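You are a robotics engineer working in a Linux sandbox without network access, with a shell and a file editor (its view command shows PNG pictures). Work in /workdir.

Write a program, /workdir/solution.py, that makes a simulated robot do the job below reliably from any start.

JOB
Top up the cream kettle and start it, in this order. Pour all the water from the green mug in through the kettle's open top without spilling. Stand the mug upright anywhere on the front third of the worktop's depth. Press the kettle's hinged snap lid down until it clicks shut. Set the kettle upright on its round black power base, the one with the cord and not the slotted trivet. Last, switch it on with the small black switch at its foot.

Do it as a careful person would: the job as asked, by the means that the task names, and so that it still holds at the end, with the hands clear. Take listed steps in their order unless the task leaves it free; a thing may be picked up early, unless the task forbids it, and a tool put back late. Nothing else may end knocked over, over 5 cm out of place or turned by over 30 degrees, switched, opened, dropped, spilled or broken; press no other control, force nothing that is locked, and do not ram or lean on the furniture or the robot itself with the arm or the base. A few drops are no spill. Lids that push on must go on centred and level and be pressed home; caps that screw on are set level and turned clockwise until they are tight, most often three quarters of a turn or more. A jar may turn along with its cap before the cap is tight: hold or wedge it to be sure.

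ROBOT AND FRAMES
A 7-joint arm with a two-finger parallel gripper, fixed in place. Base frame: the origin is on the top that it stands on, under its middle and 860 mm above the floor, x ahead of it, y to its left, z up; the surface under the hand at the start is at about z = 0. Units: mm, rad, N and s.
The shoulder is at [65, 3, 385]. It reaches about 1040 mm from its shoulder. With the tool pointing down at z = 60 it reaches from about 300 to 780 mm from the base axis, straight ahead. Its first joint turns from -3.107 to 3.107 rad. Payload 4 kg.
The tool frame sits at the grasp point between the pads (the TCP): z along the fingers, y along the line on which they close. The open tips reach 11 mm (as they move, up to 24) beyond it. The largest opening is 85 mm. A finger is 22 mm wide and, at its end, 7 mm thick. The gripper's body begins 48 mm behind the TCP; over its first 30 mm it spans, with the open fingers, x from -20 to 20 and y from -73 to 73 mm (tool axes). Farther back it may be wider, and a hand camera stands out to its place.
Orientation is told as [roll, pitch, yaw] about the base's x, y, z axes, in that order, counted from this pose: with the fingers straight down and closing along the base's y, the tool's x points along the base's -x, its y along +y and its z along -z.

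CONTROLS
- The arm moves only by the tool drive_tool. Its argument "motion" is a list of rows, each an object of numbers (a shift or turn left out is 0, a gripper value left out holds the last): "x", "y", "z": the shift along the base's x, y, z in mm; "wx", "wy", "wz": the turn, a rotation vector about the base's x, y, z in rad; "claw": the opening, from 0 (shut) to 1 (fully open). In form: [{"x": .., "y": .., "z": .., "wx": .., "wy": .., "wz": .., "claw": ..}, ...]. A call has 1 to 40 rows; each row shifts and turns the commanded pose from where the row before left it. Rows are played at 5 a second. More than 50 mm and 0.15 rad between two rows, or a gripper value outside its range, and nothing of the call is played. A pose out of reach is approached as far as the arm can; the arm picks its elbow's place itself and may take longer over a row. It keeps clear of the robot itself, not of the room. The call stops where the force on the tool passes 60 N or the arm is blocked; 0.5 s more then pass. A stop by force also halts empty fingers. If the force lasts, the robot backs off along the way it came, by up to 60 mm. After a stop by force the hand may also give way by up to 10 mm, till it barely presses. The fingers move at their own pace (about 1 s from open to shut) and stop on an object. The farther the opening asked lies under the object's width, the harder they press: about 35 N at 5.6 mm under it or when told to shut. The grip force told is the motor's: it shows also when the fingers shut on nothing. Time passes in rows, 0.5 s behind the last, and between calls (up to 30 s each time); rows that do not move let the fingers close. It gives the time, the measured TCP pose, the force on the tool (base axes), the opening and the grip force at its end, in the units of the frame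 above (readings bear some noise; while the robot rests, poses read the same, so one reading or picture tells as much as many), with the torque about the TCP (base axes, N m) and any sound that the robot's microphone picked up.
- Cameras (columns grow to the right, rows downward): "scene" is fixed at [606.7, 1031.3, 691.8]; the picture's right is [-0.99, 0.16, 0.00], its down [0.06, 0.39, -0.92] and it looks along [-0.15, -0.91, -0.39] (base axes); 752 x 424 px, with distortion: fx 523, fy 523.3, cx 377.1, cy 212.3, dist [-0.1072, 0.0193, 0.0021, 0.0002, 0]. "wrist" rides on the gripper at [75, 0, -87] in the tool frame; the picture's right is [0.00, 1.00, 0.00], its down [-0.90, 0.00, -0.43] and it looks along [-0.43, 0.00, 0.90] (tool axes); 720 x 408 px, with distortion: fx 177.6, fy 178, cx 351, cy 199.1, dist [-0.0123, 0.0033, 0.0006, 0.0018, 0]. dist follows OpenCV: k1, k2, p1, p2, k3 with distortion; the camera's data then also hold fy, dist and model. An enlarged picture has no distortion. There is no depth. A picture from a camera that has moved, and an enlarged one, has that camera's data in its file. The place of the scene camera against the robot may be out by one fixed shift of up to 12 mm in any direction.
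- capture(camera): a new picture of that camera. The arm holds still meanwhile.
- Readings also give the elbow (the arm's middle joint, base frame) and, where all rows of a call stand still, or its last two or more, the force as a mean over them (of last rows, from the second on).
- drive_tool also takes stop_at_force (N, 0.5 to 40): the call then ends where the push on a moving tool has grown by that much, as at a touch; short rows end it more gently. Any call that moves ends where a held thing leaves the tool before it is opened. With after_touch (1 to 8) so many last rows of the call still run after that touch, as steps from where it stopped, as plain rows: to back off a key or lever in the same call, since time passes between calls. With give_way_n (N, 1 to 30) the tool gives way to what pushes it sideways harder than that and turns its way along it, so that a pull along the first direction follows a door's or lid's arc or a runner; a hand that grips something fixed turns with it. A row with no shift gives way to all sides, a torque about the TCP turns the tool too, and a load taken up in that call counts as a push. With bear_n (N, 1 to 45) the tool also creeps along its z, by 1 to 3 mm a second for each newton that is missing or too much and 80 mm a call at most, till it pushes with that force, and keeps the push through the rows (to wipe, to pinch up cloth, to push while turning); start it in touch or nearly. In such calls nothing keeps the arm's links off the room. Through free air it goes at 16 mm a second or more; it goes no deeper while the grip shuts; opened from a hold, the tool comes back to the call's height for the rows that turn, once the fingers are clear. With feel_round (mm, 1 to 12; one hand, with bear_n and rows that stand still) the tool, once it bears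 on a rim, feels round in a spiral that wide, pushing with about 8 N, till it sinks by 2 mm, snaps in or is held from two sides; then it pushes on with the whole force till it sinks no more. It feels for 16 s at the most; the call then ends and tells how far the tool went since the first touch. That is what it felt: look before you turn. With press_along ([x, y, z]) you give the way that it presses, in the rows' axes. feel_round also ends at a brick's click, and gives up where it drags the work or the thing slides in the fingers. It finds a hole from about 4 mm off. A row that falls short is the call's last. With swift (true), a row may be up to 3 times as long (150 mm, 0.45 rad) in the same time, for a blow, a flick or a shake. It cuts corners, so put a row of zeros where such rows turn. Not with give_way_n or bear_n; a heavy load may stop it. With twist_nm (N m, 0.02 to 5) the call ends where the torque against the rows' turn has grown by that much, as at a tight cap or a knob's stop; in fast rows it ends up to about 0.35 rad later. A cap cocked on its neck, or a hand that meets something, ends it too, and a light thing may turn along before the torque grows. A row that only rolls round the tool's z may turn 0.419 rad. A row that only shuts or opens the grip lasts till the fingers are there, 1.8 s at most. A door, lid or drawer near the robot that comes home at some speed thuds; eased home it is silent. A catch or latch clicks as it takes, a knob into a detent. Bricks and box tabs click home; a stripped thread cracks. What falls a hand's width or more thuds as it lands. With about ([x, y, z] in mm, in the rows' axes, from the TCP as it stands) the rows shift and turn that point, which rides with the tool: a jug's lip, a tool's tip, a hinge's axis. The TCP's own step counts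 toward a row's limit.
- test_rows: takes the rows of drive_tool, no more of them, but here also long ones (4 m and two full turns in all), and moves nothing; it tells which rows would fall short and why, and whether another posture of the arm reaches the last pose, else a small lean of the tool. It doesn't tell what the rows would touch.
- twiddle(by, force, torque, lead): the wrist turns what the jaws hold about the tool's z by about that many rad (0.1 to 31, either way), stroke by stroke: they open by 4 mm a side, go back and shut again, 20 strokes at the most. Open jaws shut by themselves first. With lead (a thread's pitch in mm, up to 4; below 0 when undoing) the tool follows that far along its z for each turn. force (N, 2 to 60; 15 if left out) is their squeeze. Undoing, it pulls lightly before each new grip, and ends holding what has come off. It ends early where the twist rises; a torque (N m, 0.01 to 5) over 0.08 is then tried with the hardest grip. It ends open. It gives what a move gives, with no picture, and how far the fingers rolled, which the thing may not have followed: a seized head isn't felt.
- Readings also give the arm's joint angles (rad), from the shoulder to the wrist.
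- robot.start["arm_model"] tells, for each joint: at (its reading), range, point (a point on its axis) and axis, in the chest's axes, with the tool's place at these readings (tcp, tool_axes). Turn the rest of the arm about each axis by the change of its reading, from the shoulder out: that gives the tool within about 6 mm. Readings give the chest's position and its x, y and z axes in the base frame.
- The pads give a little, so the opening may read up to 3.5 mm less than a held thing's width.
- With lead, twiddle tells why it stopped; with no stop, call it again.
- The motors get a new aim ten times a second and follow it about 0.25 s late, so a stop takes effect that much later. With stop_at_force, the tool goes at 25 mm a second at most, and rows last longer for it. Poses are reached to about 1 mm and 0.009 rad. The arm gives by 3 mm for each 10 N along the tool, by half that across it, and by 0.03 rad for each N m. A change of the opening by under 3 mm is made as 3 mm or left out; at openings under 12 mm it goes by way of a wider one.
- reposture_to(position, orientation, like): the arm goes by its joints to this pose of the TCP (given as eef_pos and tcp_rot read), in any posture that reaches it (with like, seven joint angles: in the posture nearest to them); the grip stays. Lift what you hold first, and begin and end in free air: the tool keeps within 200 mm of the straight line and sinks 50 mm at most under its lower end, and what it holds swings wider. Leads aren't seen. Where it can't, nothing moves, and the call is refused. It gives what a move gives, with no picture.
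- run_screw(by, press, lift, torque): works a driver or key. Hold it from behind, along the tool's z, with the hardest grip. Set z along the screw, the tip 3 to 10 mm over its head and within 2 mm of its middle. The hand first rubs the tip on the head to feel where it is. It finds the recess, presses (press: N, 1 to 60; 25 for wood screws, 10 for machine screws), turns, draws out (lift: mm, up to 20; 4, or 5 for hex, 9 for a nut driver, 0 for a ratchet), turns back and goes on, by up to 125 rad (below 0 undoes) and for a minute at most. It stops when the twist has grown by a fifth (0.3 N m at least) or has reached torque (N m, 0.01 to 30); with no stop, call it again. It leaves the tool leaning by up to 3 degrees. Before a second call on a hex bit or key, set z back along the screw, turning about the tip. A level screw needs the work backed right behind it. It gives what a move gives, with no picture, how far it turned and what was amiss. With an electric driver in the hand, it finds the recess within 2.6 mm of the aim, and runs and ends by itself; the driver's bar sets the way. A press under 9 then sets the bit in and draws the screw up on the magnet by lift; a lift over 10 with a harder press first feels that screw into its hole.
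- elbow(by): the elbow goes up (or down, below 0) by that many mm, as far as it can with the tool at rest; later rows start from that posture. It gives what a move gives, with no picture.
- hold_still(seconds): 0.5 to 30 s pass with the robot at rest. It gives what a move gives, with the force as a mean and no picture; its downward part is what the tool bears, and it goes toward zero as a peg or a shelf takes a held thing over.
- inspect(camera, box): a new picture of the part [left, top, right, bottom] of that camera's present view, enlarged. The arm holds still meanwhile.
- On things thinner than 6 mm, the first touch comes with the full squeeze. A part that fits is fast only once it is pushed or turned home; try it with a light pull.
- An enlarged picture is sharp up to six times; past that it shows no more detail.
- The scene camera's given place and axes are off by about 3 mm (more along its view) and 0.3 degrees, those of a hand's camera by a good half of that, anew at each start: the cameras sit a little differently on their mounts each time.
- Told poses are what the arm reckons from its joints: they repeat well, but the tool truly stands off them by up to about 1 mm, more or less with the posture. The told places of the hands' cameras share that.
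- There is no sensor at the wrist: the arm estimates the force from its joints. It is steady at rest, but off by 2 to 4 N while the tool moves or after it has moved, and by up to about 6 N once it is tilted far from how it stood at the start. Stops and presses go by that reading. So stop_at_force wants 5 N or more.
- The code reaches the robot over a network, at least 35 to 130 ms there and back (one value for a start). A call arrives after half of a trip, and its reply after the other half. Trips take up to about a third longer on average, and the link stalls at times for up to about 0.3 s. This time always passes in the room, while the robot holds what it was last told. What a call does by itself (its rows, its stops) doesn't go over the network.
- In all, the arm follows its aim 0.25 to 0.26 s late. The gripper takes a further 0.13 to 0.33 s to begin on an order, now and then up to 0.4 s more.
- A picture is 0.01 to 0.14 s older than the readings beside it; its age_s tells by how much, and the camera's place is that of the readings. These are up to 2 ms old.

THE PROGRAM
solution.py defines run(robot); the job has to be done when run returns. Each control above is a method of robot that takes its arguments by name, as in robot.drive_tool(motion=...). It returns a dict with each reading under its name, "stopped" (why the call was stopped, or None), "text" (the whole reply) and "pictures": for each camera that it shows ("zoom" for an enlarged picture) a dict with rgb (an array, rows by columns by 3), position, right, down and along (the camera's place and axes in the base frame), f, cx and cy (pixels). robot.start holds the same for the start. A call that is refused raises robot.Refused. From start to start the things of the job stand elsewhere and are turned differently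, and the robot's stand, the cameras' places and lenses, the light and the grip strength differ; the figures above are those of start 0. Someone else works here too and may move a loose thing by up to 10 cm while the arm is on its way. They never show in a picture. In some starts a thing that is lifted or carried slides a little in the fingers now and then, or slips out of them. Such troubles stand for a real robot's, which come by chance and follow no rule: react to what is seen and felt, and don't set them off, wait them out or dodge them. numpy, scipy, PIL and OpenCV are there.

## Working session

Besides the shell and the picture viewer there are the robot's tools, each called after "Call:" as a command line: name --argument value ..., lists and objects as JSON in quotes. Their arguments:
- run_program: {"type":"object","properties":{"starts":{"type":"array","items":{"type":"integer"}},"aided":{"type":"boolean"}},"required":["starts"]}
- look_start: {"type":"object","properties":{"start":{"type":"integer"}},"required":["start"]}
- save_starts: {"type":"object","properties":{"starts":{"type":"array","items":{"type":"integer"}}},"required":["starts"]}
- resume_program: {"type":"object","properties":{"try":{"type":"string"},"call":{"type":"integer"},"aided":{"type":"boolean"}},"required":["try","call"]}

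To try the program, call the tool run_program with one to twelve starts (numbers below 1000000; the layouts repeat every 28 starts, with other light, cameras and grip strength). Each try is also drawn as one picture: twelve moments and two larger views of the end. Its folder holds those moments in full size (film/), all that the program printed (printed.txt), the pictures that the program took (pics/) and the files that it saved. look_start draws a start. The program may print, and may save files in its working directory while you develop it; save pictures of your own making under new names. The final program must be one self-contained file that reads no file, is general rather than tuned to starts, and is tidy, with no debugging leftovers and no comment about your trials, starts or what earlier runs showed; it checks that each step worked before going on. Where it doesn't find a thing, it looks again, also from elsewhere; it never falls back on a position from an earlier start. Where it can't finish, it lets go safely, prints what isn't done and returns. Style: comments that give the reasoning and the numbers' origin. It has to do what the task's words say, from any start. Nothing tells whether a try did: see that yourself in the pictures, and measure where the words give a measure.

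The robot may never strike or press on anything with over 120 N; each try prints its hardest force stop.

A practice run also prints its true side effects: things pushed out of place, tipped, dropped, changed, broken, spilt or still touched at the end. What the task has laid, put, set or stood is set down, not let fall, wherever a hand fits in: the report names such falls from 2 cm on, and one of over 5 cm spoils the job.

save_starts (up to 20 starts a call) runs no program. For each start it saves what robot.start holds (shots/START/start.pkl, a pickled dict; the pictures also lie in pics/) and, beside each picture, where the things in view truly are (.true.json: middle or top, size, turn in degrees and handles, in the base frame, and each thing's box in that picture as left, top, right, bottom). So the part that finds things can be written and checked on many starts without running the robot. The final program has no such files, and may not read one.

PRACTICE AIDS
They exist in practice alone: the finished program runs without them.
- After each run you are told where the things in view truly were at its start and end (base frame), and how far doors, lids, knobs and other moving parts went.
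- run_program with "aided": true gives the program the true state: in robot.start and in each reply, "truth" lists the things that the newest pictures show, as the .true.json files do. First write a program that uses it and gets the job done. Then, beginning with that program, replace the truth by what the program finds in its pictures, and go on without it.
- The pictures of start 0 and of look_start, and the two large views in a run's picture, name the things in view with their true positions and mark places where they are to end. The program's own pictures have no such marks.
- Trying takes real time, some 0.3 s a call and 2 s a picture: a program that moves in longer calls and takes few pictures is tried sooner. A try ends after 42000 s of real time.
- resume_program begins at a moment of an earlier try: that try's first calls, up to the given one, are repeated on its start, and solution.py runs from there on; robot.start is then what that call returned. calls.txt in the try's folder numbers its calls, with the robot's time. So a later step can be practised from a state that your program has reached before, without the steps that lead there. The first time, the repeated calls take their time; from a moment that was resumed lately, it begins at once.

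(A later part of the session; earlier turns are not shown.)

```bash
cd /workdir && cat src/f_models.py src/g_eyes.py
```

```text
# ---------------------------------------------------------------- how the things look
# A mesh is a stack of four-cornered faces, each with the colour that it shows. Unlike the
# shapes above, which are rounded up, the meshes follow the outlines as closely as they can.

GREEN, CREAM, DARK, PALE, VAGUE, NOTHING = range(6)  # what is vague shines and has no sure edge
Mesh = namedtuple("Mesh", "faces colours")


def joined(*meshes):
    return Mesh(*(np.concatenate(part) for part in zip(*meshes)))


def placed(frame, mesh):
    return Mesh(carried(frame, mesh.faces), mesh.colours)


def skin(rings, colour):
    """Faces between rings of points, cut so short that nearer ones can be drawn over farther."""
    rings = np.concatenate([np.linspace(a, b, 1 + int(np.linalg.norm(a - b, axis=1).max() / 18), False)
                            for a, b in zip(rings, rings[1:])] + [rings[-1][None]])
    beside = np.roll(rings, -1, 1)
    faces = np.stack([rings[:-1], beside[:-1], beside[1:], rings[1:]], 2).reshape(-1, 4, 3)
    return Mesh(faces, np.full(len(faces), colour))


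def lathe(profile, colour, count=36, middle=(0, 0, 0)):
    """A round shape from its (radius, height) pairs, told from the outside's bottom up."""
    return skin([ring(radius, z, count, middle) for radius, z in profile], colour)


def tube(line, thick, wide, colour):
    """A bar along a line in the x-z plane, with half its thickness and half its width."""
    frames = aimed(line, np.gradient(line, axis=0), EY)
    return skin(carried(frames, ring(1, 0, 12) * [wide, thick, 0]), colour)


def block(low, high, colour):
    outline = np.array([[0, 0, 0], [1, 0, 0], [1, 1, 0], [0, 1, 0.0]])
    shut = outline * [0, 1, 0] + 0.5 * EX
    return skin(low + np.array([shut, outline, outline + UP, shut + UP]) * np.subtract(high, low), colour)


@cache
def kettle_mesh(lid):
    cover = lathe([(0, 192), (52, 192), (52, 197), (59, 197), (59, 200.5), (40, 204.5), (0, 208)], DARK)
    cover.faces[..., 0] = np.maximum(cover.faces[..., 0], -42)
    knob = lathe([(5.5, 207), (5.5, 217), (12, 219), (12, 224.5), (8, 226.5), (0, 226.5)], DARK, 12, KNOB * EX)
    switch = joined(block([98, -12.7, 18], [126, 12.7, 24], DARK), block([76, -4, 19], [100, 4, 24], DARK))
    return joined(lathe([(0, 0), (79, 0), (77, 15)], DARK),  # foot
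                  lathe([(77.5, 15), (60, 194)], CREAM),  # body
                  lathe([(59.7, 194), (59.7, 195.7), (56.7, 195.7)], PALE),  # steel rim
                  lathe([(56.7, 195.7), (60, 110), (0, 110)], DARK),  # inside
                  lathe([(12, 160), (26, 197), (0, 197)], VAGUE, 12, -53 * EX),  # steel spout
                  block([57.7, -13.4, 197], [63.7, 13.4, 203], DARK),  # hinge
                  tube(KETTLE_HANDLE, 11.2, 11.4, DARK), placed(switch_frame(), switch),
                  placed(lid_frame(lid), joined(cover, knob)))


MUG_MESH = joined(lathe([(0, 0), (36.5, 0), (37.2, 6), (40.5, 94), (37.5, 95.4)], GREEN),
                  lathe([(37.5, 95.4), (35.3, 94), (35.3, 9)], PALE),
                  lathe([(35.3, 9), (0, 9)], DARK), tube(MUG_HANDLE, 5.1, 7.1, GREEN))
BASE_MESH = lathe([(89.5, 0), (89.5, 24.5), (83, 24.5), (83, BASE_SEAT), (0, BASE_SEAT)], DARK, 60)


def mesh_of(name, lid):
    return {"mug": MUG_MESH, "base": BASE_MESH}.get(name) or kettle_mesh(lid)
# ---------------------------------------------------------------- seeing

STEPS = np.arange(-24, 25)  # places across an outline at which the picture's edges are rated
# About a third of what a true edge of each colour rates; a model that wants an edge where
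# there is none loses that much.
CHANCE = np.array([0.25, 0.2, 0.25, 0.12])
Outline = namedtuple("Outline", "points across colours length")
# A match's evidence is the sum of its outlines' ratings, its quality their mean.
Match = namedtuple("Match", "pose shift evidence quality lengths")
NO_MATCH = Match(None, None, -np.inf, 0, None)


def colour_maps(rgb, white):
    """How green, how cream and how dark each pixel is against the worktop's colour. The
    mug has 0.4 more green than it, the kettle 0.08 less blue; wood is redder than either."""
    r, g, b = np.moveaxis(cv2.GaussianBlur((rgb / white).astype(np.float32), (0, 0), 0.6), -1, 0)
    light = (r + 2 * g + b) / 4
    green = (g - np.maximum(r, b)) / (g + 0.15) / 0.25
    cream = (np.minimum(r + 0.02, g) - b - 3 * np.maximum(r - g, 0)) / (g + 0.1) / 0.07
    cream = (np.clip(cv2.GaussianBlur(cream, (0, 0), 1), 0, 1) * np.clip(4 * light - 1.2, 0, 1)
             * np.clip(1.5 - 3 * green, 0, 1))
    return np.dstack([np.clip(green, 0, 1), cream, np.clip(1.2 - light, 0, 1.2)])


def rated(fall, colours):
    """How well edges suit an outline, from the fall of the colour maps across them: by the
    fall in its own colour, and less by any change, since gloss can hide the colour."""
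    own = np.einsum("ijk,ik->ij", fall, np.eye(4, 3, dtype=np.float32)[colours])
    change = np.hypot(fall[..., GREEN], fall[..., DARK])
    return 0.65 * own / np.hypot(own, 0.25) + 0.35 * change / np.hypot(change, 0.15) - CHANCE[colours, None]


class Picture:
    def __init__(self, data, white):
        self.rgb, self.maps = data["rgb"], colour_maps(data["rgb"], white)
        self.eye = self.told = np.array(data["position"])
        self.axes = np.array([data["right"], data["down"], data["along"]]).T
        self.f, self.middle = np.array([data["f"], data.get("fy", data["f"])]), np.array([data["cx"], data["cy"]])
        self.dist, self.size = data.get("dist", [0] * 5), np.array(self.rgb.shape[1::-1])
        self.robot = self.cover = np.full(self.size[::-1], FAR, np.float32)

    def light(self):
        return np.log(self.rgb.mean(2, np.float32) + 8)

    def distorted(self, xy):
        k1, k2, p1, p2, k3 = self.dist
        r2 = (xy ** 2).sum(-1, keepdims=True)
        return xy * (1 + r2 * (k1 + r2 * (k2 + r2 * k3)) + 2 * (xy @ [p2, p1])[..., None]) + r2 * [p2, p1]

    def project(self, points):
        """Pixels; what is behind the camera or far beside the picture lands just outside it."""
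        p = (points - self.eye) @ self.axes
        xy = p[..., :2] / np.maximum(p[..., 2:], 1e-3)
        beside = np.abs(xy * self.f / (0.8 * self.size + np.abs(self.middle - self.size / 2)))
        xy /= np.maximum(np.maximum(beside[..., :1], beside[..., 1:]), 1)
        return self.distorted(xy) * self.f + self.middle

    def rays(self, pixels):
        xy = seen = (pixels - self.middle) / self.f
        for _ in range(5):
            xy = xy + seen - self.distorted(xy)
        return unit(xy @ self.axes.T[:2] + self.axes[:, 2])

    def far(self, points):
        return np.linalg.norm(points - self.eye, axis=-1)

    def scale(self, points):
        """Pixels to the mm at these points."""
        return self.f[0] / max(np.median((points - self.eye) @ self.axes[:, 2]), 50)

    def read(self, image, pixels, far):
        """An image's values at a table of pixels, and whether what is that far away shows there."""
        values, cover = (cv2.remap(layer, pixels.astype(np.float32), None, cv2.INTER_LINEAR)
                         for layer in (image, self.cover))
        return values, cover > far

    def read_at(self, image, points):
        return self.read(image, self.project(points), self.far(points))

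    def draw(self, faces, colours, corner=0, zoom=1, size=None):
        """The distance and the colour of the nearest face at each pixel of a part of the picture."""
        toward = faces.mean(1) - self.eye
        outward = np.cross(faces[:, 2] - faces[:, 0], faces[:, 3] - faces[:, 1])
        shown = ((toward * outward).sum(1) < 0) & ((faces - self.eye) @ self.axes[:, 2] > 5).all(1)
        far, colours = np.linalg.norm(toward[shown], axis=1), colours[shown]
        corners = np.rint((self.project(faces[shown]) - corner) * zoom * 16).astype(np.int32)
        canvas = np.full((*(self.size if size is None else size)[::-1], 2), [FAR, NOTHING], np.float32)
        for i in np.argsort(-far):
            cv2.fillConvexPoly(canvas, corners[i], (far[i], float(colours[i])), shift=4)
        return canvas[..., 0], canvas[..., 1]

    def hide(self, parts):
        """Notes which pixels the robot's balls cover, and from what distance on."""
        discs = carried(aimed(parts[:, :3], self.eye - parts[:, :3], self.axes[:, 1] + 0.01),
                        times(parts[:, 3:], ring(1.05, 0, 10)))
        self.robot = self.cover = cv2.erode(self.draw(discs, np.zeros(len(parts)))[0], np.ones((5, 5)))

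    def outline(self, mesh, most=600):
        """Points on the borders of a mesh's colours, the directions from inside to outside in
        the picture, and how many pixels of border each point stands for."""
        pixels = np.clip(self.project(mesh.faces[::3, 0]), 0, self.size)
        corner, size = pixels.min(0) - 8, np.ptp(pixels, axis=0) + 16
        zoom = max(most / 3 / size.max(), 1)
        far, colour = self.draw(*mesh, corner, zoom, (size * zoom).astype(int))
        far, sure = cv2.erode(far, None), cv2.dilate(np.uint8(colour == VAGUE), None) == 0
        found = []
        for c in (GREEN, CREAM, DARK, PALE):
            mask = np.uint8(colour == c)
            y, x = np.nonzero((mask > cv2.erode(mask, None)) & sure)
            soft = cv2.GaussianBlur(np.float32(mask), (0, 0), 1.2)
            found.append(np.column_stack([x, y, far[y, x], np.full(len(x), c)] + [
                -cv2.Sobel(soft, -1, *d)[y, x] for d in ((1, 0), (0, 1))]))
        found = np.vstack(found)
        found = found[np.hypot(found[:, 4], found[:, 5]) > 0.6]
        every = 1 + len(found) // most
        pixels, far, colours, across = np.split(found[::every], [2, 3, 4], 1)
        points = self.eye + far * self.rays(pixels / zoom + corner)
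        fine = max(self.scale(points), 1) if len(points) else 1  # the meshes are no finer than 1 mm
        return Outline(points, unit(across), colours[:, 0].astype(int), every / zoom / fine)

    def ratings(self, outline, step):
        """The ratings at places across an outline, `step` pixels apart, and the length that shows."""
        pixels = self.project(outline.points)[:, None] + times(STEPS * step, outline.across[:, None])
        maps, free = self.read(self.maps, pixels, self.far(outline.points)[:, None])
        blur, free = max(1.5, 0.9 / step), ndimage.minimum_filter1d(free, 5)
        shown = free[:, -STEPS[0]]
        ratings = rated(-2.5 * blur * ndimage.gaussian_filter1d(maps, blur, 1, 1), outline.colours)
        return ratings * free * shown[:, None] * outline.length, shown.sum() * outline.length

    def scan(self, mesh, guesses, shifts):
        """The evidence for each of some poses close together, moved by each of the shifts."""
        blur = np.clip(4 * self.scale(place_of(guesses) + 80 * UP), 1.2, 5)
        soft = cv2.GaussianBlur(self.maps, (0, 0), blur)
        falls = np.dstack([cv2.Sobel(soft, -1, *d, scale=-2.5 * blur / 8) for d in ((1, 0), (0, 1))])
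        evidence = np.zeros((len(guesses), len(shifts)))
        for i, guess in enumerate(guesses):
            outline = self.outline(placed(guess, mesh), 160)
            if len(outline.points):
                fall, free = self.read_at(falls, outline.points[:, None] + shifts)
                fall = (outline.across[:, None, None].astype(np.float32) @ fall.reshape(*free.shape, 2, 3))[:, :, 0]
                evidence[i] = (rated(fall, outline.colours) * free).sum(0) * outline.length
        return evidence


def nudged(frame, by):
    return frame @ pose(by[..., :3], turned(by[..., 3:6]))


def fit(pictures, mesh, guess, spread, reaches):
    """Moves a mesh so that its outlines lie on the pictures' edges. `spread` tells how far
    it is likely to be off (three shifts, three turns) and how far the last picture's camera
    is. Each round looks `reach` mm to either side of the outlines, takes their motion as
    linear, and climbs by drawing samples ever closer around the best ones."""
    off, home, spread = np.zeros(9), pictures[-1].eye, np.array(spread)
    units = np.array([1, 1, 1, 0.014, 0.014, 0.014, 1, 1, 1])  # each moves an outline about 1 mm
    for reach in reaches:
        pictures[-1].eye, frame = home + off[6:], nudged(guess, off)
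        slopes, ratings, lengths = [np.zeros((1, 9))], [np.zeros((1, len(STEPS)))], np.zeros(len(pictures))
        for i, picture in enumerate(pictures):
            outline = picture.outline(placed(frame, mesh))
            if len(outline.points):
                moved = carried(nudged(guess, off + np.diag(units)) @ inverse(frame), outline.points)
                moved[6:] -= np.eye(3)[:, None] * (picture is pictures[-1])
                step = max(reach * picture.scale(outline.points) / 16, 0.3)
                motion = picture.project(moved) - picture.project(outline.points)
                rating, lengths[i] = picture.ratings(outline, step)
                slopes.append((motion * outline.across).sum(-1).T / step)
                ratings.append(rating)
        slopes, ratings = np.vstack(slopes), np.vstack(ratings)
        rows = np.arange(len(slopes)) * len(STEPS)
        best, scatter = np.zeros(9), np.diag(np.minimum(spread / units, reach / 2))
        for blur in (4, 3, 2, 1, 0.5, 0.5):
            tries = best + RANDOM.normal(size=(300, 9)) @ scatter
            at = np.clip(np.rint(tries @ slopes.T).astype(int) - STEPS[0], 0, len(STEPS) - 1) + rows
            evidence = ndimage.gaussian_filter1d(ratings, blur).ravel()[at].sum(1)
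            evidence -= 2 * (((off + tries * units) / (spread + 1e-9)) ** 2).sum(1)
            top = tries[np.argsort(-evidence)[:30]]
            best = top.mean(0)
            scatter = np.linalg.qr((top - best) / np.sqrt(30) * 1.25, "r")
        off += best * units
    pictures[-1].eye = home
    return Match(nudged(guess, off), home + off[6:] - pictures[-1].told, evidence.max(),
                 evidence.max() / max(lengths.sum(), 100), lengths)


def best_of(matches):
    return max([NO_MATCH, *matches], key=lambda match: match.evidence)


def robot_balls(hand):
    """The hand, the arm's links and the stand's post and plate, as far as they hide things."""
    fingers = hand_balls(np.clip(hand.width, 0, FULL_OPENING))
    joints = hand.arm.forward(hand.q)[1][[1, 1, 3, 5]] * [[1, 1, 0], [1, 1, 1], [1, 1, 1], [1, 1, 1]]
    return np.vstack([np.column_stack([carried(hand.tool, fingers[:, :3]), fingers[:, 3]]),
                      balls(np.linspace(joints[:-1], joints[1:], 12), 60),
                      balls(np.linspace([-62, 175, 100], [-62, 175, 900], 24), 45),
                      balls(choices(range(-80, 110, 26), range(-105, 205, 28), [80]).T, 28)])


def darkening(picture, frames, ends, across):
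    """For each frame and each of many lines side by side, how surely a picture turns darker
    across that line. `across` holds the lines' offsets, in even steps."""
    lines = np.linspace(*ends, 30)[:, None] + across
    light, free = (values.reshape(-1, *lines.shape[:2])
                   for values in picture.read_at(picture.light(), carried(frames, lines.reshape(-1, 3))))
    fall = -ndimage.gaussian_filter1d(light, 1.5, 2, 1) / np.linalg.norm(across[1] - across[0])
    return (np.tanh(30 * fall) * ndimage.minimum_filter1d(free, 9, 2)).mean(1)


def square(half, step, z=0):
    side = np.arange(-half, half + 1, step)
    return choices(side, side, [z]).T


FLOOR, TOP_THICKNESS = -860.0, 30.0
# An outline that lies on its thing rates 0.2 to 0.5 on average, one on other things 0.1.
GOOD, FAIR = 0.25, 0.14
TILE = 128  # the worktop is searched in squares so small that a thing looks alike all over each
# The inner faces of the open pads, where they show on average.
PADS = joined(*[block([-11, y - 0.2, -26], [11, y + 0.2, 11], DARK) for y in (-44, 44)])


class Eyes:
    """Finds things in a pair of pictures. Neither camera is quite where it is told to be:
    the wrist's is placed by the fingers that it sees, the scene's by things that both see."""

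    def __init__(self, robot, hand):
        self.robot, self.hand = robot, hand
        self.whites, self.pictures, self.overviews = [128, 128], [], []
        self.mounts, self.shift, self.scene = [], np.zeros(3), None

    def scene_picture(self, around):
        """All of the scene, or an enlarged part round a kettle that is in view."""
        if around is not None:
            middle = place_of(around @ pose(80 * UP))[None]
            box = np.clip(self.scene.project(middle) + times([-210, 210], [self.scene.scale(middle)]),
                          0, self.scene.size).astype(int)
            if np.ptp(box, axis=0).min() > 40:
                reply = self.robot.inspect(camera="scene", box=box.ravel().tolist())
                return Picture(reply["pictures"]["zoom"], self.whites[1])
        self.scene = Picture(self.robot.capture(camera="scene")["pictures"]["scene"], self.whites[1])
        return self.scene

    def look(self, around=None):
        wrist = Picture(self.robot.capture(camera="wrist")["pictures"]["wrist"], self.whites[0])
        scene, tool = self.scene_picture(around), self.hand.tool
        self.pictures = [wrist, scene]
        if self.hand.width > FULL_OPENING - 1:
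            pads = fit([wrist], PADS, tool, [3, 3, 3, 0, 0, 0, 0, 0, 0], (6, 3, 1.5))
            if pads.quality > GOOD:
                self.mounts.append(-place_of(inverse(tool) @ pads.pose))
        wrist.eye = wrist.told + tool[:3, :3] @ np.median(self.mounts or [np.zeros(3)], 0)
        scene.eye = scene.told + self.shift
        for picture in self.pictures:
            picture.hide(robot_balls(self.hand))

    def room(self, room):
        """The room's frame by the dark floor beside the worktop's front edge and at the side
        wall's foot, and by the gap at the worktop's end, in all overviews from the wrist."""
        self.overviews.append(self.pictures[0])
        # Without a guess: the arm faces roughly along the worktop, with the wall just in reach.
        rounds = [(75, 330, 8), (3, 45, 1.5)] if room is None else [(3, 45, 1.5)]
        room = pose([800, 100, 0]) if room is None else room
        for turn, reach, step in rounds:
            frames = upright((0, 0, 0), np.linspace(-turn, turn, 61) * DEG) @ room
            offsets, front, side = np.arange(-reach, reach, step), 0, 0
            for picture in self.overviews:
                z = -TOP_THICKNESS * (carried(inverse(room), picture.eye[None])[0, 1] > 0)
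                front += darkening(picture, frames, [[-650, 0, z], [-100, 0, z]], times(offsets, EY))
                side += (darkening(picture, frames, [[0, -700, 0], [0, -10, 0]], times(offsets, EX)) / 2
                         - darkening(picture, frames, [[0, 150, FLOOR], [0, 1100, FLOOR]], times(offsets, EX)))
            i = np.argmax(front.max(1) + side.max(1))
            room = frames[i] @ pose([offsets[side[i].argmax()], offsets[front[i].argmax()], 0])
        self.score = np.array([front[i].max(), side[i].max()]) / len(self.overviews)
        if min(front[i].max(), side[i].max()) < 0.25:  # a line in full view gives 0.6 to 1
            return None
        # The brighter half of the front third is bare worktop, which stands for white.
        spots = carried(room, choices(range(-640, -30, 20), range(-230, -20, 20), [0]).T)
        for i, picture in enumerate(self.pictures):
            colours, free = picture.read_at(picture.rgb, spots[None])
            if free.sum() > 30:
                light = colours[free].sum(1)
                self.whites[i] = np.median(colours[free][light >= np.median(light)], 0)
        return room

    def mind_others(self, name, world):
        """Lets the mug and the kettle hide what is behind them."""
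        others = [placed(getattr(world, other), mesh_of(other, world.lid)) for other in ("mug", "kettle")
                  if other != name and getattr(world, other) is not None]
        for picture in self.pictures:
            picture.cover = picture.robot
            if others:
                picture.cover = np.minimum(picture.robot, cv2.erode(picture.draw(*joined(*others))[0], None))

    def scanned(self, mesh, place, yaws, shifts):
        """The best evidence among these turns at these shifts from a place, and that pose."""
        evidence = sum(picture.scan(mesh, upright(place, yaws), shifts) for picture in self.pictures)
        turn, shift = np.unravel_index(evidence.argmax(), evidence.shape)
        return evidence.max(), upright(place + shifts[shift], yaws[turn])

    def search(self, name, world, tiles):
        """The best match in the squares round these places, by a coarse scan, then a fine one."""
        mesh, turns = mesh_of(name, world.lid), np.arange(0, 1 if name == "base" else 360) * DEG
        coarse = [self.scanned(mesh, tile, turns[::45], square(TILE / 2, 8)) for tile in tiles]
        coarse.sort(key=lambda pair: -pair[0])
        fine = [self.scanned(mesh, place_of(guess), turns[::10], square(18, 6))[1] for _, guess in coarse[:3]]
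        matches = [self.refined(name, world, guess) for guess in fine]
        return best_of(match for match in matches if name != "base" or self.plain_black(match.pose))

    def plain_black(self, disc):
        """The base has a seventh of the worktop's brightness all over; the trivet is grey,
        and striped by its slots. The wrist's picture is the sharper one."""
        for picture in self.pictures:
            maps, free = picture.read_at(picture.maps, carried(disc, square(44, 4, BASE_SEAT))[None])
            if free.mean() > 0.3:
                return np.percentile(maps[free][:, DARK], 10) > 0.9
        return False

    def refined(self, name, world, guess):
        """A kettle on the base may ride aslant on its rim, if that suits the pictures clearly better."""
        on_base = (name == "kettle" and world.base is not None
                   and np.hypot(*place_of(inverse(world.base) @ guess)[:2]) < BASE_RADIUS)
        mesh, guess = mesh_of(name, world.lid), at_height(guess, BASE_SEAT * on_base)
        spread = np.array([10, 10, 0, 0, 0, 0.1 * (name != "base"), 5, 5, 5])
        match = fit(self.pictures, mesh, guess, spread, (16, 8, 4))
        if on_base:
            aslant = fit(self.pictures, mesh, guess, spread + [0, 0, 2, 0.03, 0.03, 0, 0, 0, 0], (16, 8, 4))
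            if aslant.evidence > 1.3 * abs(match.evidence):
                return aslant
        return match

    def find(self, name, world):
        """Measures a standing thing; if it is not where it was, searches outward from there.
        Gives its pose or None, and the lid's angle."""
        self.mind_others(name, world)
        known = getattr(world, name)
        lids = (world.lid, LID_OPEN + LID_AJAR - world.lid) if name == "kettle" and world.lid else (world.lid,)

        def with_lids(guess):
            return [(self.refined(name, world.but(lid=lid), guess), lid) for lid in lids if guess is not None]

        tiles = carried(world.room, choices(np.arange(-80, -800, -TILE), np.arange(-70, -700, -TILE), [0]).T)
        likely = (place_of(known) if known is not None
                  else carried(world.room, np.array([[-300, -600 if name == "base" else 100, 0]]))[0])
        tiles = tiles[np.argsort(np.linalg.norm(tiles - likely, axis=1))]
        found = [(NO_MATCH, world.lid)] + with_lids(known)
        for some in np.split(tiles, [8, 18]):
            if best_of(match for match, _ in found).quality < GOOD:
                found += with_lids(self.search(name, world, some).pose)
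        match, lid = max(found, key=lambda pair: pair[0].evidence)
        self.match = match
        if match.quality < FAIR:
            return None, world.lid
        if match.quality > GOOD and match.lengths.min() > 200:
            self.shift = match.shift
        self.pictures[1].eye = self.pictures[1].told + match.shift
        return match.pose, lid

    def watch(self, name, world):
        """The new pose of a thing that is clearly no longer where it stood, else the old one."""
        self.mind_others(name, world)
        known = getattr(world, name)
        still = self.match = fit(self.pictures, mesh_of(name, world.lid), known, [2, 2, 0, 0, 0, 0.02, 3, 3, 3], (4,))
        if still.quality > GOOD or still.lengths.sum() < 100:
            return known
        other = best_of([self.search(name, world, place_of(known) + square(TILE / 2, TILE)),
                         self.refined(name, world, known)])
        self.other = other
        return other.pose if other.quality > FAIR and other.evidence > 1.4 * max(still.evidence, 0) + 60 else known

    def in_hand(self, name, world):
        """The pose of the held thing, which may have slid down and tipped about the pads.
        The kettle may also have swung round its handle."""
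        self.mind_others(name, world)
        thing, swings = getattr(world, name), name == "kettle"
        pads = pose(place_of(self.hand.tool), thing[:3, :3])
        hold = inverse(pads) @ thing
        mesh, spread = placed(hold, mesh_of(name, world.lid)), [3, 3, 6, 0.1, 0.1, 0.15 * swings, 3, 3, 3]
        best = fit(self.pictures, mesh, pads, spread, (12, 6, 3))
        for _ in range(3):
            if best.quality < GOOD:
                guesses = nudged(pads, RANDOM.normal(size=(12, 6)) * [3, 3, 12, 0.1, 0.1, 0.35 * swings] - 10 * np.eye(6)[2])
                rough = best_of([best] + [fit(self.pictures, mesh, guess, spread, (20, 8)) for guess in guesses])
                best = fit(self.pictures, mesh, rough.pose, spread, (6, 3))
        self.match = best
        if best.quality < FAIR:
            return None
        self.pictures[1].eye = self.pictures[1].told + best.shift
        return best.pose @ hold

    def base_under(self, world):
        """The base measured in the same pictures as the kettle, so that the cameras' errors cancel."""
        self.mind_others("base", world)
        match = fit(self.pictures, BASE_MESH, world.base, [3, 3, 0, 0, 0, 0, 2, 2, 2], (8, 4, 2))
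        self.match = match
        return match.pose if match.quality > FAIR else world.base

    def cord(self, world):
        """Where a cord that runs across the base to the plug comes over the far rim, or None.
        From above, it is a thin line a tenth lighter or darker than the smooth seat."""
        middle = place_of(world.base) + (BASE_RIM + 3) * UP
        frames = upright(middle, bearing(world.plug() - middle) + np.arange(-50, 51, 2) * DEG)
        grid = square(72, 2).reshape(73, 73, 3)
        inside, picture, best = np.linalg.norm(grid, axis=-1) < 60, self.pictures[0], (0.08, None)
        self.score = 0
        for frame in frames:
            light, free = picture.read_at(picture.light(), carried(frame, grid))
            light = ndimage.uniform_filter1d(light, 9, 0)
            left, right = light - np.roll(light, 3, 1), light - np.roll(light, -3, 1)
            ridge = np.minimum(np.abs(left), np.abs(right)) * (left * right > 0) * free * inside
            ridge = np.minimum(ridge, 0.15).sum(0) / np.maximum(inside.sum(0), 44)
            self.score = max(self.score, ridge.max())
            if ridge.max() > best[0]:
                aside = grid[0, ridge.argmax(), 1]
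                best = ridge.max(), carried(frame, np.array([[-np.sqrt(BASE_RADIUS ** 2 - aside ** 2), aside, 0]]))[0]
        return best[1]

    def tall(self, world, pictures):
        """A function that tells how far points are, sideways, from tall things near the base.
        A spot is low if a picture shows the board's wood, or the grey of worktop or trivet,
        through it at the height at which the food is widest."""
        half, cell = 330, 3
        middle, count = place_of(world.base), 2 * half // cell + 1
        spots = square(half, cell, CLUTTER / 2).reshape(count, count, 3)
        low = np.hypot(spots[..., 0], spots[..., 1]) < BASE_RADIUS + 13
        for picture in pictures:
            colours, free = picture.read_at(cv2.blur(picture.rgb / self.whites[0], (3, 3)), middle + spots)
            r, g, b = np.moveaxis(colours, -1, 0)
            wood = (b < 0.74 * r) & (b < 0.9 * g) & (r > 1.1 * g)
            grey = (g > 0.22) & (np.ptp(colours, axis=-1) < 0.03 + 0.05 * g)
            bare = ndimage.binary_closing(free & (wood | grey))
            low |= ndimage.binary_opening(bare, iterations=7)  # without the glints on the food
        # Peeling 15 mm off the rest removes the cord and shadows; 12 mm more are put back on.
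        core = cell * ndimage.distance_transform_edt(~low) > 15
        side = cell * (ndimage.distance_transform_edt(~core) - ndimage.distance_transform_edt(core)) - 15 - 12

        def distance(p):
            off = (p - middle)[..., :2]
            inside = ndimage.map_coordinates(side, np.moveaxis(off + half, -1, 0) / cell, order=1)
            return np.minimum(inside, half - np.linalg.norm(off, axis=-1))

        return distance
```

```bash
cd /workdir && cat dev/x_common.py dev/log.py dev/k1.py dev/k7.py dev/t37.py
```

```text
# ======== dev only
import os,re,sys,pickle,time,json
sys.path.insert(0,'/workdir/dev'); import truth as TR
np.set_printoptions(precision=2,suppress=True,linewidth=170)
START=int(re.search(r'start(\d+)',os.getcwd()).group(1))
def true_pose(t,off):
    y=t['yaw']*DEG; p=np.array(t['centre'])-off*heading(y); p[2]=0; return upright(p,y)
def true_world(s):
    T=TR.things(s); c,U,V=TR.roomT(s); w=World()
    w.room=upright(c+8*U+9*V,np.arctan2(U[1],U[0])); w.mug=true_pose(T['mug'],19); w.kettle=true_pose(T['kettle'],31.33)
    b=np.array(T['kettle base']['top']); b[2]=0; w.base=upright(b,0)
    def tall(p):
        P=carried(inverse(w.room),p)*[1,1,0]
        d=np.minimum(to_line(P,np.array([[-330,-462,0],[-258,-453,0.]]))-47,to_line(P,np.array([[-330,-348,0],[-278,-358,0.]]))-47)
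        d=np.minimum(d,np.minimum(to_line(P,np.array([[-410,-482,0],[-330,-462,0.]])),to_line(P,np.array([[-430,-320,0],[-330,-348,0.]])))-30)
        d=np.minimum(d,to_line(P,np.array([[-500,-450,0],[-505,-335,0.]]))-40)
        return np.minimum(d,300-np.abs(p-place_of(w.base))[...,:2].max(-1))
    w.tall=tall
    return w
def hp(t):
    z=t[:3,2]; return round(np.arctan2(z[1],z[0])/DEG),round(-np.arcsin(z[2])/DEG)
class Spy:
    """robot wrapper that keeps the truth and logs"""
    def __init__(s,r,verbose=True):
        s.r=r; s.start=dict(r.start); s.Refused=r.Refused; s.T={}; s.n=0; s.v=verbose; s.last={}; s.f=open('spy.txt','w')
        if 'arm_model' not in s.start:
            st=pickle.load(open(f'/workdir/shots/{START%28}/start.pkl','rb')); s.start['arm_model']=st['arm_model']
        s.upd(r.start)
    def upd(s,r):
        ch=[]
        for t in r.get('truth',[]):
            if t['name']=='mug' and t['centre'][2]==628: continue
            if t['name'] not in ('mug','kettle','kettle lid','kettle switch','kettle base','kettle base cord','trivet','wooden board') or t['name']=='kettle base' and 'top' not in t: continue
            v=[t.get(k) for k in ('centre','top','yaw','tilt','now') if k in t]
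            if t['name'] in('kettle lid','kettle switch'): v=round(t['now'])
            if s.last.get(t['name'],v)!=v: ch.append((t['name'].replace('kettle ',''),v))
            s.last[t['name']]=v; s.T[t['name']]=t
        return ch
    def __getattr__(s,name):
        f=getattr(s.r,name)
        def g(**k):
            r=f(**k); s.n+=1; ch=s.upd(r)
            if s.v and ('eef_pos' in r and (name!='reposture_to' or r['stopped']) or ch):
                print(' ',s.n,sys._getframe(3).f_code.co_name[:9],name[:5],*([r['time_s'],np.round(r['eef_pos']).astype(int),'F',np.round(r['wrist_force']).astype(int),'w',r['grip_width'],round(r['finger_force']),(r['stopped'] or '')[:60],r.get('heard','')] if 'eef_pos' in r else []),str(ch).replace('.0,',',').replace('.0]',']').replace("'",'') if ch else '',flush=True,file=s.f)
            return r
        return g
exec(open('/workdir/dev/tru.py').read())
def packed(p):
    p=dict(p); p['rgb']=cv2.imencode('.png',np.ascontiguousarray(p['rgb']))[1]; return p
class Tap:
    def __init__(s,r): s.r=r; s.got={}
    def capture(s,camera): s.got[camera]=s.r.capture(camera=camera); return s.got[camera]
    def inspect(s,**k):
        r=s.got['zoom']=s.r.inspect(**k); return r
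_Eyes=Eyes
class Eyes(_Eyes):
    def __init__(s,robot,hand): s.spy=robot; super().__init__(Tap(robot),hand); s.robot.eyes=s; s.n=0; s.W=true_world(START); s.T={}
    def say(s,*a): print('   ',*a,file=s.spy.f,flush=True)
    def base_under(s,w):
        t=time.process_time(); p=super().base_under(w); s.told('under','base',w,p,t); return p
    def look(s,around=None):
        s.robot.got.pop('zoom',0); super().look(around); g=s.robot.got; s.T=merged(g['wrist'],g.get('zoom',g['scene'])); s.n+=1; h=s.hand
        s.rec=dict(pics={c:packed(g[c]['pictures'][c]) for c in g},tool=h.tool,q=h.q,width=h.width,T=s.T,calls=[],call=s.spy.n,by=[f.name for f in __import__('traceback').extract_stack()[-5:-1]],state=dict(whites=list(s.whites),mounts=list(s.mounts),shift=s.shift))
        s.log(); s.say('LOOK',s.n,'call',s.spy.n,'>'.join(s.rec['by'][-3:]))
    def log(s,*c):
        if c: s.rec['calls'].append(c)
        pickle.dump(s.rec,open(f'look{s.n:02d}.pkl','wb'))
    def told(s,kind,name,w,p,t0,*x):
        g=getattr(w,name); t=truth_pose(s.T,name,g if kind=='in_hand' else None); m=s.match
        s.log(kind if kind!='watch' else 'find',name,g,w.lid,p,{k:v for k,v in w.__dict__.items() if k!='tall'},t)
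        f=lambda a,b:'-' if a is None or b is None else '%s %s'%(gap_between(a,b)[0].round().astype(int),(gap_between(a,b)[1]/DEG).round().astype(int))
        if kind!='watch' or p is not g or m.quality<.1 and m.lengths.sum()>100 or t is not None and np.linalg.norm(place_of(t)-place_of(p))>8:
            s.say(kind,name,'at',None if p is None else place_of(p).round().astype(int),'chg',f(g,p),'ERR',f(t,p),'q %.2f'%m.quality,None if m.lengths is None else m.lengths.round().astype(int),'%.1fs'%(time.process_time()-t0),*x)
    def room(s,g):
        r=super().room(g); s.log('room',g,r); s.say('room',None if r is None else np.r_[place_of(inverse(s.W.room)@r)[:2],wrapped(yaw_of(r)-yaw_of(s.W.room))/DEG].round(1)); return r
    def find(s,name,w):
        t=time.process_time(); p,lid=super().find(name,w); s.told('find',name,w,p,t,'lid %.0f'%(lid/DEG)); return p,lid
    def watch(s,name,w):
        t=time.process_time(); p=super().watch(name,w); s.told('watch',name,w,p,t); return p
    def in_hand(s,name,w):
        t=time.process_time(); p=super().in_hand(name,w); s.told('in_hand',name,w,p,t,'tilt',None if p is None else round(tilt_of(p)/DEG)); return p
_plan=best_way
def best_way(arm,world,ways,*a,**k):
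    t=time.process_time(); p=_plan(arm,world,ways,*a,**k); print('    plan',sys._getframe(1).f_code.co_name,sys._getframe(2).f_code.co_name,p and '%.2f'%p.cost,'%.1fs'%(time.process_time()-t),file=SPY.f); return p
_Trouble=Trouble
class Trouble(_Trouble):
    def __init__(s,m): super().__init__(m); print('    TROUBLE',m,file=SPY.f,flush=True)
_run=run
def run(robot):
    global SPY
    SPY=Spy(robot); t=time.time()
    try: _run(SPY)
    finally: print('calls',SPY.n,'real %.0f cpu %.0f'%(time.time()-t,time.process_time())); SPY.f.close()
exec(open('/workdir/dev/tru.py').read())
def packed(p):
    p=dict(p); p['rgb']=cv2.imencode('.png',np.ascontiguousarray(p['rgb']))[1]; return p
class Tap:
    def __init__(s,r): s.r=r; s.got={}
    def capture(s,camera): s.got[camera]=s.r.capture(camera=camera); return s.got[camera]
    def inspect(s,**k):
        r=s.got['zoom']=s.r.inspect(**k); return r
_Eyes=Eyes
class Eyes(_Eyes):
    def __init__(s,robot,hand): s.spy=robot; super().__init__(Tap(robot),hand); s.robot.eyes=s; s.n=0; s.W=true_world(START); s.T={}
    def say(s,*a): print('   ',*a,file=s.spy.f,flush=True)
    def base_under(s,w):
        t=time.process_time(); p=super().base_under(w); s.told('under','base',w,p,t); return p
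    def look(s,around=None):
        s.robot.got.pop('zoom',0); super().look(around); g=s.robot.got; s.T=merged(g['wrist'],g.get('zoom',g['scene'])); s.n+=1; h=s.hand
        s.rec=dict(pics={c:packed(g[c]['pictures'][c]) for c in g},tool=h.tool,q=h.q,width=h.width,T=s.T,calls=[],call=s.spy.n,by=[f.name for f in __import__('traceback').extract_stack()[-5:-1]],state=dict(whites=list(s.whites),mounts=list(s.mounts),shift=s.shift))
        s.log(); s.say('LOOK',s.n,'call',s.spy.n,'>'.join(s.rec['by'][-3:]))
    def log(s,*c):
        if c: s.rec['calls'].append(c)
        pickle.dump(s.rec,open(f'look{s.n:02d}.pkl','wb'))
    def told(s,kind,name,w,p,t0,*x):
        g=getattr(w,name); t=truth_pose(s.T,name,g if kind=='in_hand' else None); m=s.match
        s.log(kind if kind!='watch' else 'find',name,g,w.lid,p,{k:v for k,v in w.__dict__.items() if k!='tall'},t)
        f=lambda a,b:'-' if a is None or b is None else '%s %s'%(gap_between(a,b)[0].round().astype(int),(gap_between(a,b)[1]/DEG).round().astype(int))
        if kind!='watch' or p is not g or m.quality<.1 and m.lengths.sum()>100 or t is not None and np.linalg.norm(place_of(t)-place_of(p))>8:
            s.say(kind,name,'at',None if p is None else place_of(p).round().astype(int),'chg',f(g,p),'ERR',f(t,p),'q %.2f'%m.quality,None if m.lengths is None else m.lengths.round().astype(int),'%.1fs'%(time.process_time()-t0),*x)
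    def room(s,g):
        r=super().room(g); s.log('room',g,r); s.say('room',None if r is None else np.r_[place_of(inverse(s.W.room)@r)[:2],wrapped(yaw_of(r)-yaw_of(s.W.room))/DEG].round(1)); return r
    def find(s,name,w):
        t=time.process_time(); p,lid=super().find(name,w); s.told('find',name,w,p,t,'lid %.0f'%(lid/DEG)); return p,lid
    def watch(s,name,w):
        t=time.process_time(); p=super().watch(name,w); s.told('watch',name,w,p,t); return p
    def in_hand(s,name,w):
        t=time.process_time(); p=super().in_hand(name,w); s.told('in_hand',name,w,p,t,'tilt',None if p is None else round(tilt_of(p)/DEG)); return p
_plan=best_way
def best_way(arm,world,ways,*a,**k):
    t=time.process_time(); p=_plan(arm,world,ways,*a,**k); print('    plan',sys._getframe(1).f_code.co_name,sys._getframe(2).f_code.co_name,p and '%.2f'%p.cost,'%.1fs'%(time.process_time()-t),file=SPY.f); return p
_Trouble=Trouble
class Trouble(_Trouble):
    def __init__(s,m): super().__init__(m); print('    TROUBLE',m,file=SPY.f,flush=True)
_run=run
def run(robot):
    global SPY
    SPY=Spy(robot); t=time.time()
    try: _run(SPY)
    finally: print('calls',SPY.n,'real %.0f cpu %.0f'%(time.time()-t,time.process_time())); SPY.f.close()
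STR={675:22,683:20,680:42,679:22,682:36,674:38,650:38,657:42,660:41,661:36,659:34,644:26,647:20,546:28,550:38,555:19,513:20,522:19,530:22,551:40,552:22,519:22,515:39,517:38,535:35}
def _pour(s): s.strength=STR.get(START,28)
Job.pour=_pour; Job.stand_mug=Job.shut_lid=lambda s:None
_wi=World.__init__
def _winit(s): _wi(s); s.lid=0
World.__init__=_winit
_room=Eyes.room
def _r(s,g):
    r=_room(s,g); return s.W.room if r is None else r
Eyes.room=_r
exec(open('/workdir/dev/tru.py').read())
def packed(p):
    p=dict(p); p['rgb']=cv2.imencode('.png',np.ascontiguousarray(p['rgb']))[1]; return p
class Tap:
    def __init__(s,r): s.r=r; s.got={}
    def capture(s,camera): s.got[camera]=s.r.capture(camera=camera); return s.got[camera]
    def inspect(s,**k):
        r=s.got['zoom']=s.r.inspect(**k); return r
_Eyes=Eyes
class Eyes(_Eyes):
    def __init__(s,robot,hand): s.spy=robot; super().__init__(Tap(robot),hand); s.robot.eyes=s; s.n=0; s.W=true_world(START); s.T={}
    def say(s,*a): print('   ',*a,file=s.spy.f,flush=True)
    def base_under(s,w):
        t=time.process_time(); p=super().base_under(w); s.told('under','base',w,p,t); return p
    def look(s,around=None):
        s.robot.got.pop('zoom',0); super().look(around); g=s.robot.got; s.T=merged(g['wrist'],g.get('zoom',g['scene'])); s.n+=1; h=s.hand
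        s.rec=dict(pics={c:packed(g[c]['pictures'][c]) for c in g},tool=h.tool,q=h.q,width=h.width,T=s.T,calls=[],call=s.spy.n,by=[f.name for f in __import__('traceback').extract_stack()[-5:-1]],state=dict(whites=list(s.whites),mounts=list(s.mounts),shift=s.shift))
        s.log(); s.say('LOOK',s.n,'call',s.spy.n,'>'.join(s.rec['by'][-3:]))
    def log(s,*c):
        if c: s.rec['calls'].append(c)
        pickle.dump(s.rec,open(f'look{s.n:02d}.pkl','wb'))
    def told(s,kind,name,w,p,t0,*x):
        g=getattr(w,name); t=truth_pose(s.T,name,g if kind=='in_hand' else None); m=s.match
        s.log(kind if kind!='watch' else 'find',name,g,w.lid,p,{k:v for k,v in w.__dict__.items() if k!='tall'},t)
        f=lambda a,b:'-' if a is None or b is None else '%s %s'%(gap_between(a,b)[0].round().astype(int),(gap_between(a,b)[1]/DEG).round().astype(int))
        if kind!='watch' or p is not g or m.quality<.1 and m.lengths.sum()>100 or t is not None and np.linalg.norm(place_of(t)-place_of(p))>8:
            s.say(kind,name,'at',None if p is None else place_of(p).round().astype(int),'chg',f(g,p),'ERR',f(t,p),'q %.2f'%m.quality,None if m.lengths is None else m.lengths.round().astype(int),'%.1fs'%(time.process_time()-t0),*x)
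    def room(s,g):
        r=super().room(g); s.log('room',g,r); s.say('room',None if r is None else np.r_[place_of(inverse(s.W.room)@r)[:2],wrapped(yaw_of(r)-yaw_of(s.W.room))/DEG].round(1)); return r
    def find(s,name,w):
        t=time.process_time(); p,lid=super().find(name,w); s.told('find',name,w,p,t,'lid %.0f'%(lid/DEG)); return p,lid
    def watch(s,name,w):
        t=time.process_time(); p=super().watch(name,w); s.told('watch',name,w,p,t); return p
    def in_hand(s,name,w):
        t=time.process_time(); p=super().in_hand(name,w); s.told('in_hand',name,w,p,t,'tilt',None if p is None else round(tilt_of(p)/DEG)); return p
_plan=best_way
def best_way(arm,world,ways,*a,**k):
    t=time.process_time(); p=_plan(arm,world,ways,*a,**k); print('    plan',sys._getframe(1).f_code.co_name,sys._getframe(2).f_code.co_name,p and '%.2f'%p.cost,'%.1fs'%(time.process_time()-t),file=SPY.f); return p
_Trouble=Trouble
class Trouble(_Trouble):
    def __init__(s,m): super().__init__(m); print('    TROUBLE',m,file=SPY.f,flush=True)
_run=run
def run(robot):
    global SPY
    SPY=Spy(robot); t=time.time()
    try: _run(SPY)
    finally: print('calls',SPY.n,'real %.0f cpu %.0f'%(time.time()-t,time.process_time())); SPY.f.close()
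STR={675:22,683:20,680:42,679:22,682:36,674:38,650:38,657:42,660:41,661:36,659:34,644:26,647:20,546:28,550:38,555:19,513:20,522:19,530:22,551:40,552:22,519:22,515:39,517:38,535:35}
def _pour(s): s.strength=STR.get(START,28)
Job.pour=_pour; Job.stand_mug=Job.shut_lid=lambda s:None
_wi=World.__init__
def _winit(s): _wi(s); s.lid=0
World.__init__=_winit
_room=Eyes.room
def _r(s,g):
    r=_room(s,g); return s.W.room if r is None else r
Eyes.room=_r
WRENCH_GRIPS=backed(WRENCH_GRIPS,DEEP)
_ch=Job.check_hold; _n=[0]
def _c(s,may_slide=False):
    _ch(s,may_slide)
    if may_slide and s.held=='kettle':
        _n[0]+=1
        if _n[0]==1:
            for k in range(2):
                s.hand.move(s.trail[::-1],100,.35); s.look(); s.hand.move(s.trail,100,.35); s.look()
Job.check_hold=_c
exec(open('/workdir/dev/r0.py').read())
import os
import re
for d in sorted(sum((glob.glob('/workdir/runs/'+a) for a in sys.argv[1:]),[])):
    s=int(d.split('start')[1]); out=[]
    sq=re.findall(r'lift_onto drive.* w 2\d\.\d (\d+)|seat_kett drive.* w 2\d\.\d (\d+)',open(d+'/spy.txt').read()) if os.path.exists(d+'/spy.txt') else []
    for f in sorted(glob.glob(d+'/look*.pkl')):
        R=pickle.load(open(f,'rb'))
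        for c in R['calls']:
            if c[0]=='in_hand' and c[1]=='kettle' and (c[6] is not None or c[4] is not None):
                k=c[6] if c[6] is not None else c[4]; T=R['tool']; g=inverse(k)@T
                bar=carried(inverse(T)@k,np.linspace([127,0,71],[121.8,0,157],50)); bar=np.vstack([bar,carried(inverse(T)@k,np.linspace([121.8,0,157],[115.6,0,172.5],10))]); b=bar[np.abs(bar[:,0]).argmin()]
                z=g[:3,2]; side=np.sign(z[1])
                out.append('dip%3.0f rel%3.0f sw%4.0f z%4.0f h%4.0f w%3.0f'%(-np.arcsin(T[2,2])/DEG,-np.arcsin(z[2])/DEG,np.arctan2(z[0],abs(z[1]))/DEG,b[2],g[2,3],R['width']))
    if out: print(d[14:17],s,[a or b for a,b in sq][:1],' | '.join(out[:9]))
```

```bash
cd /workdir && export OMP_NUM_THREADS=1 OPENBLAS_NUM_THREADS=1 && cat dev/r0.py | head -20 && ls runs | awk -F_ '{print $1}' | uniq -c | tail -25 | tr '\n' ' ' && python3 dev/t37.py '057*' '058*' '059*' '05[0-6]*' 2>&1 | cut -c1-330
```

```text
exec(open('/workdir/dev/vis1.py').read())
def LK(run,s,n): return load_look(f'/workdir/runs/{run:03d}_start{s}/look{n:02d}.pkl')
def world_of(L,s,k=0):
    c=[c for c in L['calls'] if c[0] in('find','in_hand')][k]; w=true_world(s); w.__dict__.update(c[5]); w.tall=w.tall if w.base is not None else None; return w,c
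def nlooks(run,s): return len(glob.glob(f'/workdir/runs/{run:03d}_start{s}/look*.pkl'))
      1 035       1 036       1 037       6 038      12 039       1 040       1 041      12 042       1 043       1 044       1 045       1 046       1 047       1 048       8 049       1 050       1 051       1 052       1 053       1 054       1 055       1 056      12 057       1 058       1 059 052 657 ['42'] dip 22 rel 24 sw   0 z  -9 h 124 w 42 | dip 21 rel 23 sw   0 z -10 h 123 w 42 | dip 24 rel 22 sw  -8 z -15 h 127 w 40 | dip 23 rel 21 sw  -8 z -13 h 126 w 40
054 657 ['41'] dip 21 rel 21 sw   2 z -12 h 124 w 39 | dip 21 rel 21 sw   1 z -14 h 123 w 39 | dip 21 rel 17 sw  -8 z -17 h 128 w 41 | dip 18 rel 16 sw  -8 z -18 h 128 w 42
055 661 ['36'] dip 21 rel 23 sw  -2 z  -9 h 123 w 41 | dip 21 rel 23 sw  -2 z -11 h 123 w 41 | dip 23 rel 23 sw  -2 z -10 h 124 w 41 | dip 23 rel 23 sw  -2 z -11 h 124 w 41 | dip 23 rel 22 sw  -3 z  -7 h 125 w 40 | dip 21 rel 20 sw  -3 z  -7 h 126 w 41 | dip 21 rel 20 sw  -3 z  -7 h 127 w 42 | dip 21 rel 20 sw  -2 z  -7 h 126 w 
056 650 ['36'] dip 12 rel 12 sw  -0 z  -9 h 124 w 40 | dip 13 rel 12 sw  -0 z  -8 h 125 w 41 | dip 13 rel 13 sw  -1 z -10 h 129 w 42 | dip 12 rel 12 sw  -0 z -10 h 128 w 42 | dip 13 rel 12 sw  -1 z  -9 h 128 w 42 | dip 13 rel 12 sw  -4 z  -9 h 130 w 42 | dip 12 rel 12 sw  -0 z  -9 h 123 w 41 | dip 12 rel  9 sw  -6 z  -9 h 134 w 
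057 672 ['21'] dip 21 rel 21 sw  -1 z  -7 h 124 w 40 | dip 21 rel 20 sw  -1 z  -7 h 125 w 42 | dip 21 rel 20 sw  -2 z  -7 h 124 w 42 | dip 21 rel 20 sw  -1 z  -6 h 124 w 42
057 673 ['43'] dip 21 rel 22 sw   0 z  -8 h 124 w 41 | dip 21 rel 22 sw   0 z  -8 h 124 w 41 | dip 22 rel 24 sw  -2 z  -8 h 123 w 41 | dip 24 rel 24 sw  -3 z  -9 h 124 w 41
057 674 ['38'] dip 21 rel 20 sw  -1 z  -6 h 123 w 40 | dip 21 rel 19 sw  -5 z  -4 h 130 w 42 | dip 19 rel 18 sw  -4 z  -3 h 130 w 42 | dip 17 rel 17 sw  -3 z  -4 h 131 w 42
057 675 ['25'] dip 21 rel 22 sw  -1 z -11 h 123 w 41 | dip 21 rel 18 sw -11 z -13 h 124 w 45 | dip 18 rel 11 sw -16 z -18 h 130 w 45 | dip 10 rel-11 sw -56 z -23 h 144 w 43
057 676 ['29'] dip 22 rel 21 sw  -1 z  -5 h 123 w 42 | dip 21 rel 21 sw  -1 z  -6 h 123 w 42 | dip 21 rel 20 sw   0 z  -6 h 124 w 42 | dip 20 rel 20 sw   1 z  -6 h 124 w 42
057 677 ['44'] dip 21 rel 20 sw   1 z  -5 h 123 w 41 | dip 21 rel 21 sw   0 z  -7 h 123 w 41 | dip 21 rel 22 sw  -0 z  -7 h 123 w 41 | dip 21 rel 21 sw  -0 z  -8 h 122 w 41
057 678 ['32'] dip 12 rel 12 sw  -1 z  -9 h 125 w 40 | dip 12 rel 11 sw  -1 z  -9 h 126 w 43 | dip 12 rel 12 sw  -0 z  -9 h 127 w 43 | dip 12 rel 12 sw  -1 z  -9 h 127 w 43
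057 679 ['22'] dip 21 rel 20 sw  -0 z  -7 h 124 w 40 | dip 21 rel 20 sw  -1 z  -7 h 124 w 42 | dip 20 rel 16 sw  -7 z  -6 h 132 w 44 | dip 17 rel 13 sw  -6 z  -4 h 133 w 44
057 680 ['42'] dip 21 rel 22 sw   2 z  -8 h 124 w 42 | dip 21 rel 23 sw   1 z  -9 h 123 w 42 | dip 25 rel 25 sw  -6 z -12 h 124 w 41 | dip 26 rel 23 sw  -8 z -14 h 125 w 40
057 681 ['40'] dip 21 rel 21 sw   1 z  -8 h 123 w 41 | dip 21 rel 21 sw   1 z  -8 h 123 w 41 | dip 22 rel 22 sw   0 z  -7 h 123 w 41 | dip 23 rel 23 sw  -2 z  -8 h 123 w 41
057 682 ['36'] dip 30 rel 29 sw   1 z  -5 h 123 w 39 | dip 30 rel 30 sw   1 z  -5 h 122 w 39 | dip 29 rel 32 sw  -5 z  -6 h 122 w 40 | dip 32 rel 32 sw  -6 z  -6 h 123 w 40
057 683 ['20'] dip 21 rel 21 sw  -1 z  -8 h 122 w 43 | dip 21 rel 21 sw  -2 z  -8 h 123 w 43 | dip 22 rel 22 sw  -4 z  -9 h 124 w 43 | dip 23 rel 22 sw  -4 z  -7 h 123 w 43
059 675 ['27'] dip 21 rel 20 sw  -3 z  -3 h 126 w 42 | dip 21 rel 16 sw -10 z  -2 h 133 w 47 | dip 16 rel 11 sw -13 z   2 h 135 w 45 | dip 21 rel 10 sw -20 z   3 h 136 w 44 | dip 21 rel-39 sw  33 z 466 h-101 w 36 | dip 12 rel-29 sw  47 z 463 h -97 w 36 | dip 12 rel-29 sw  47 z 386 h -99 w 36 | dip 13 rel-29 sw  46 z 383 h -99 w 
```

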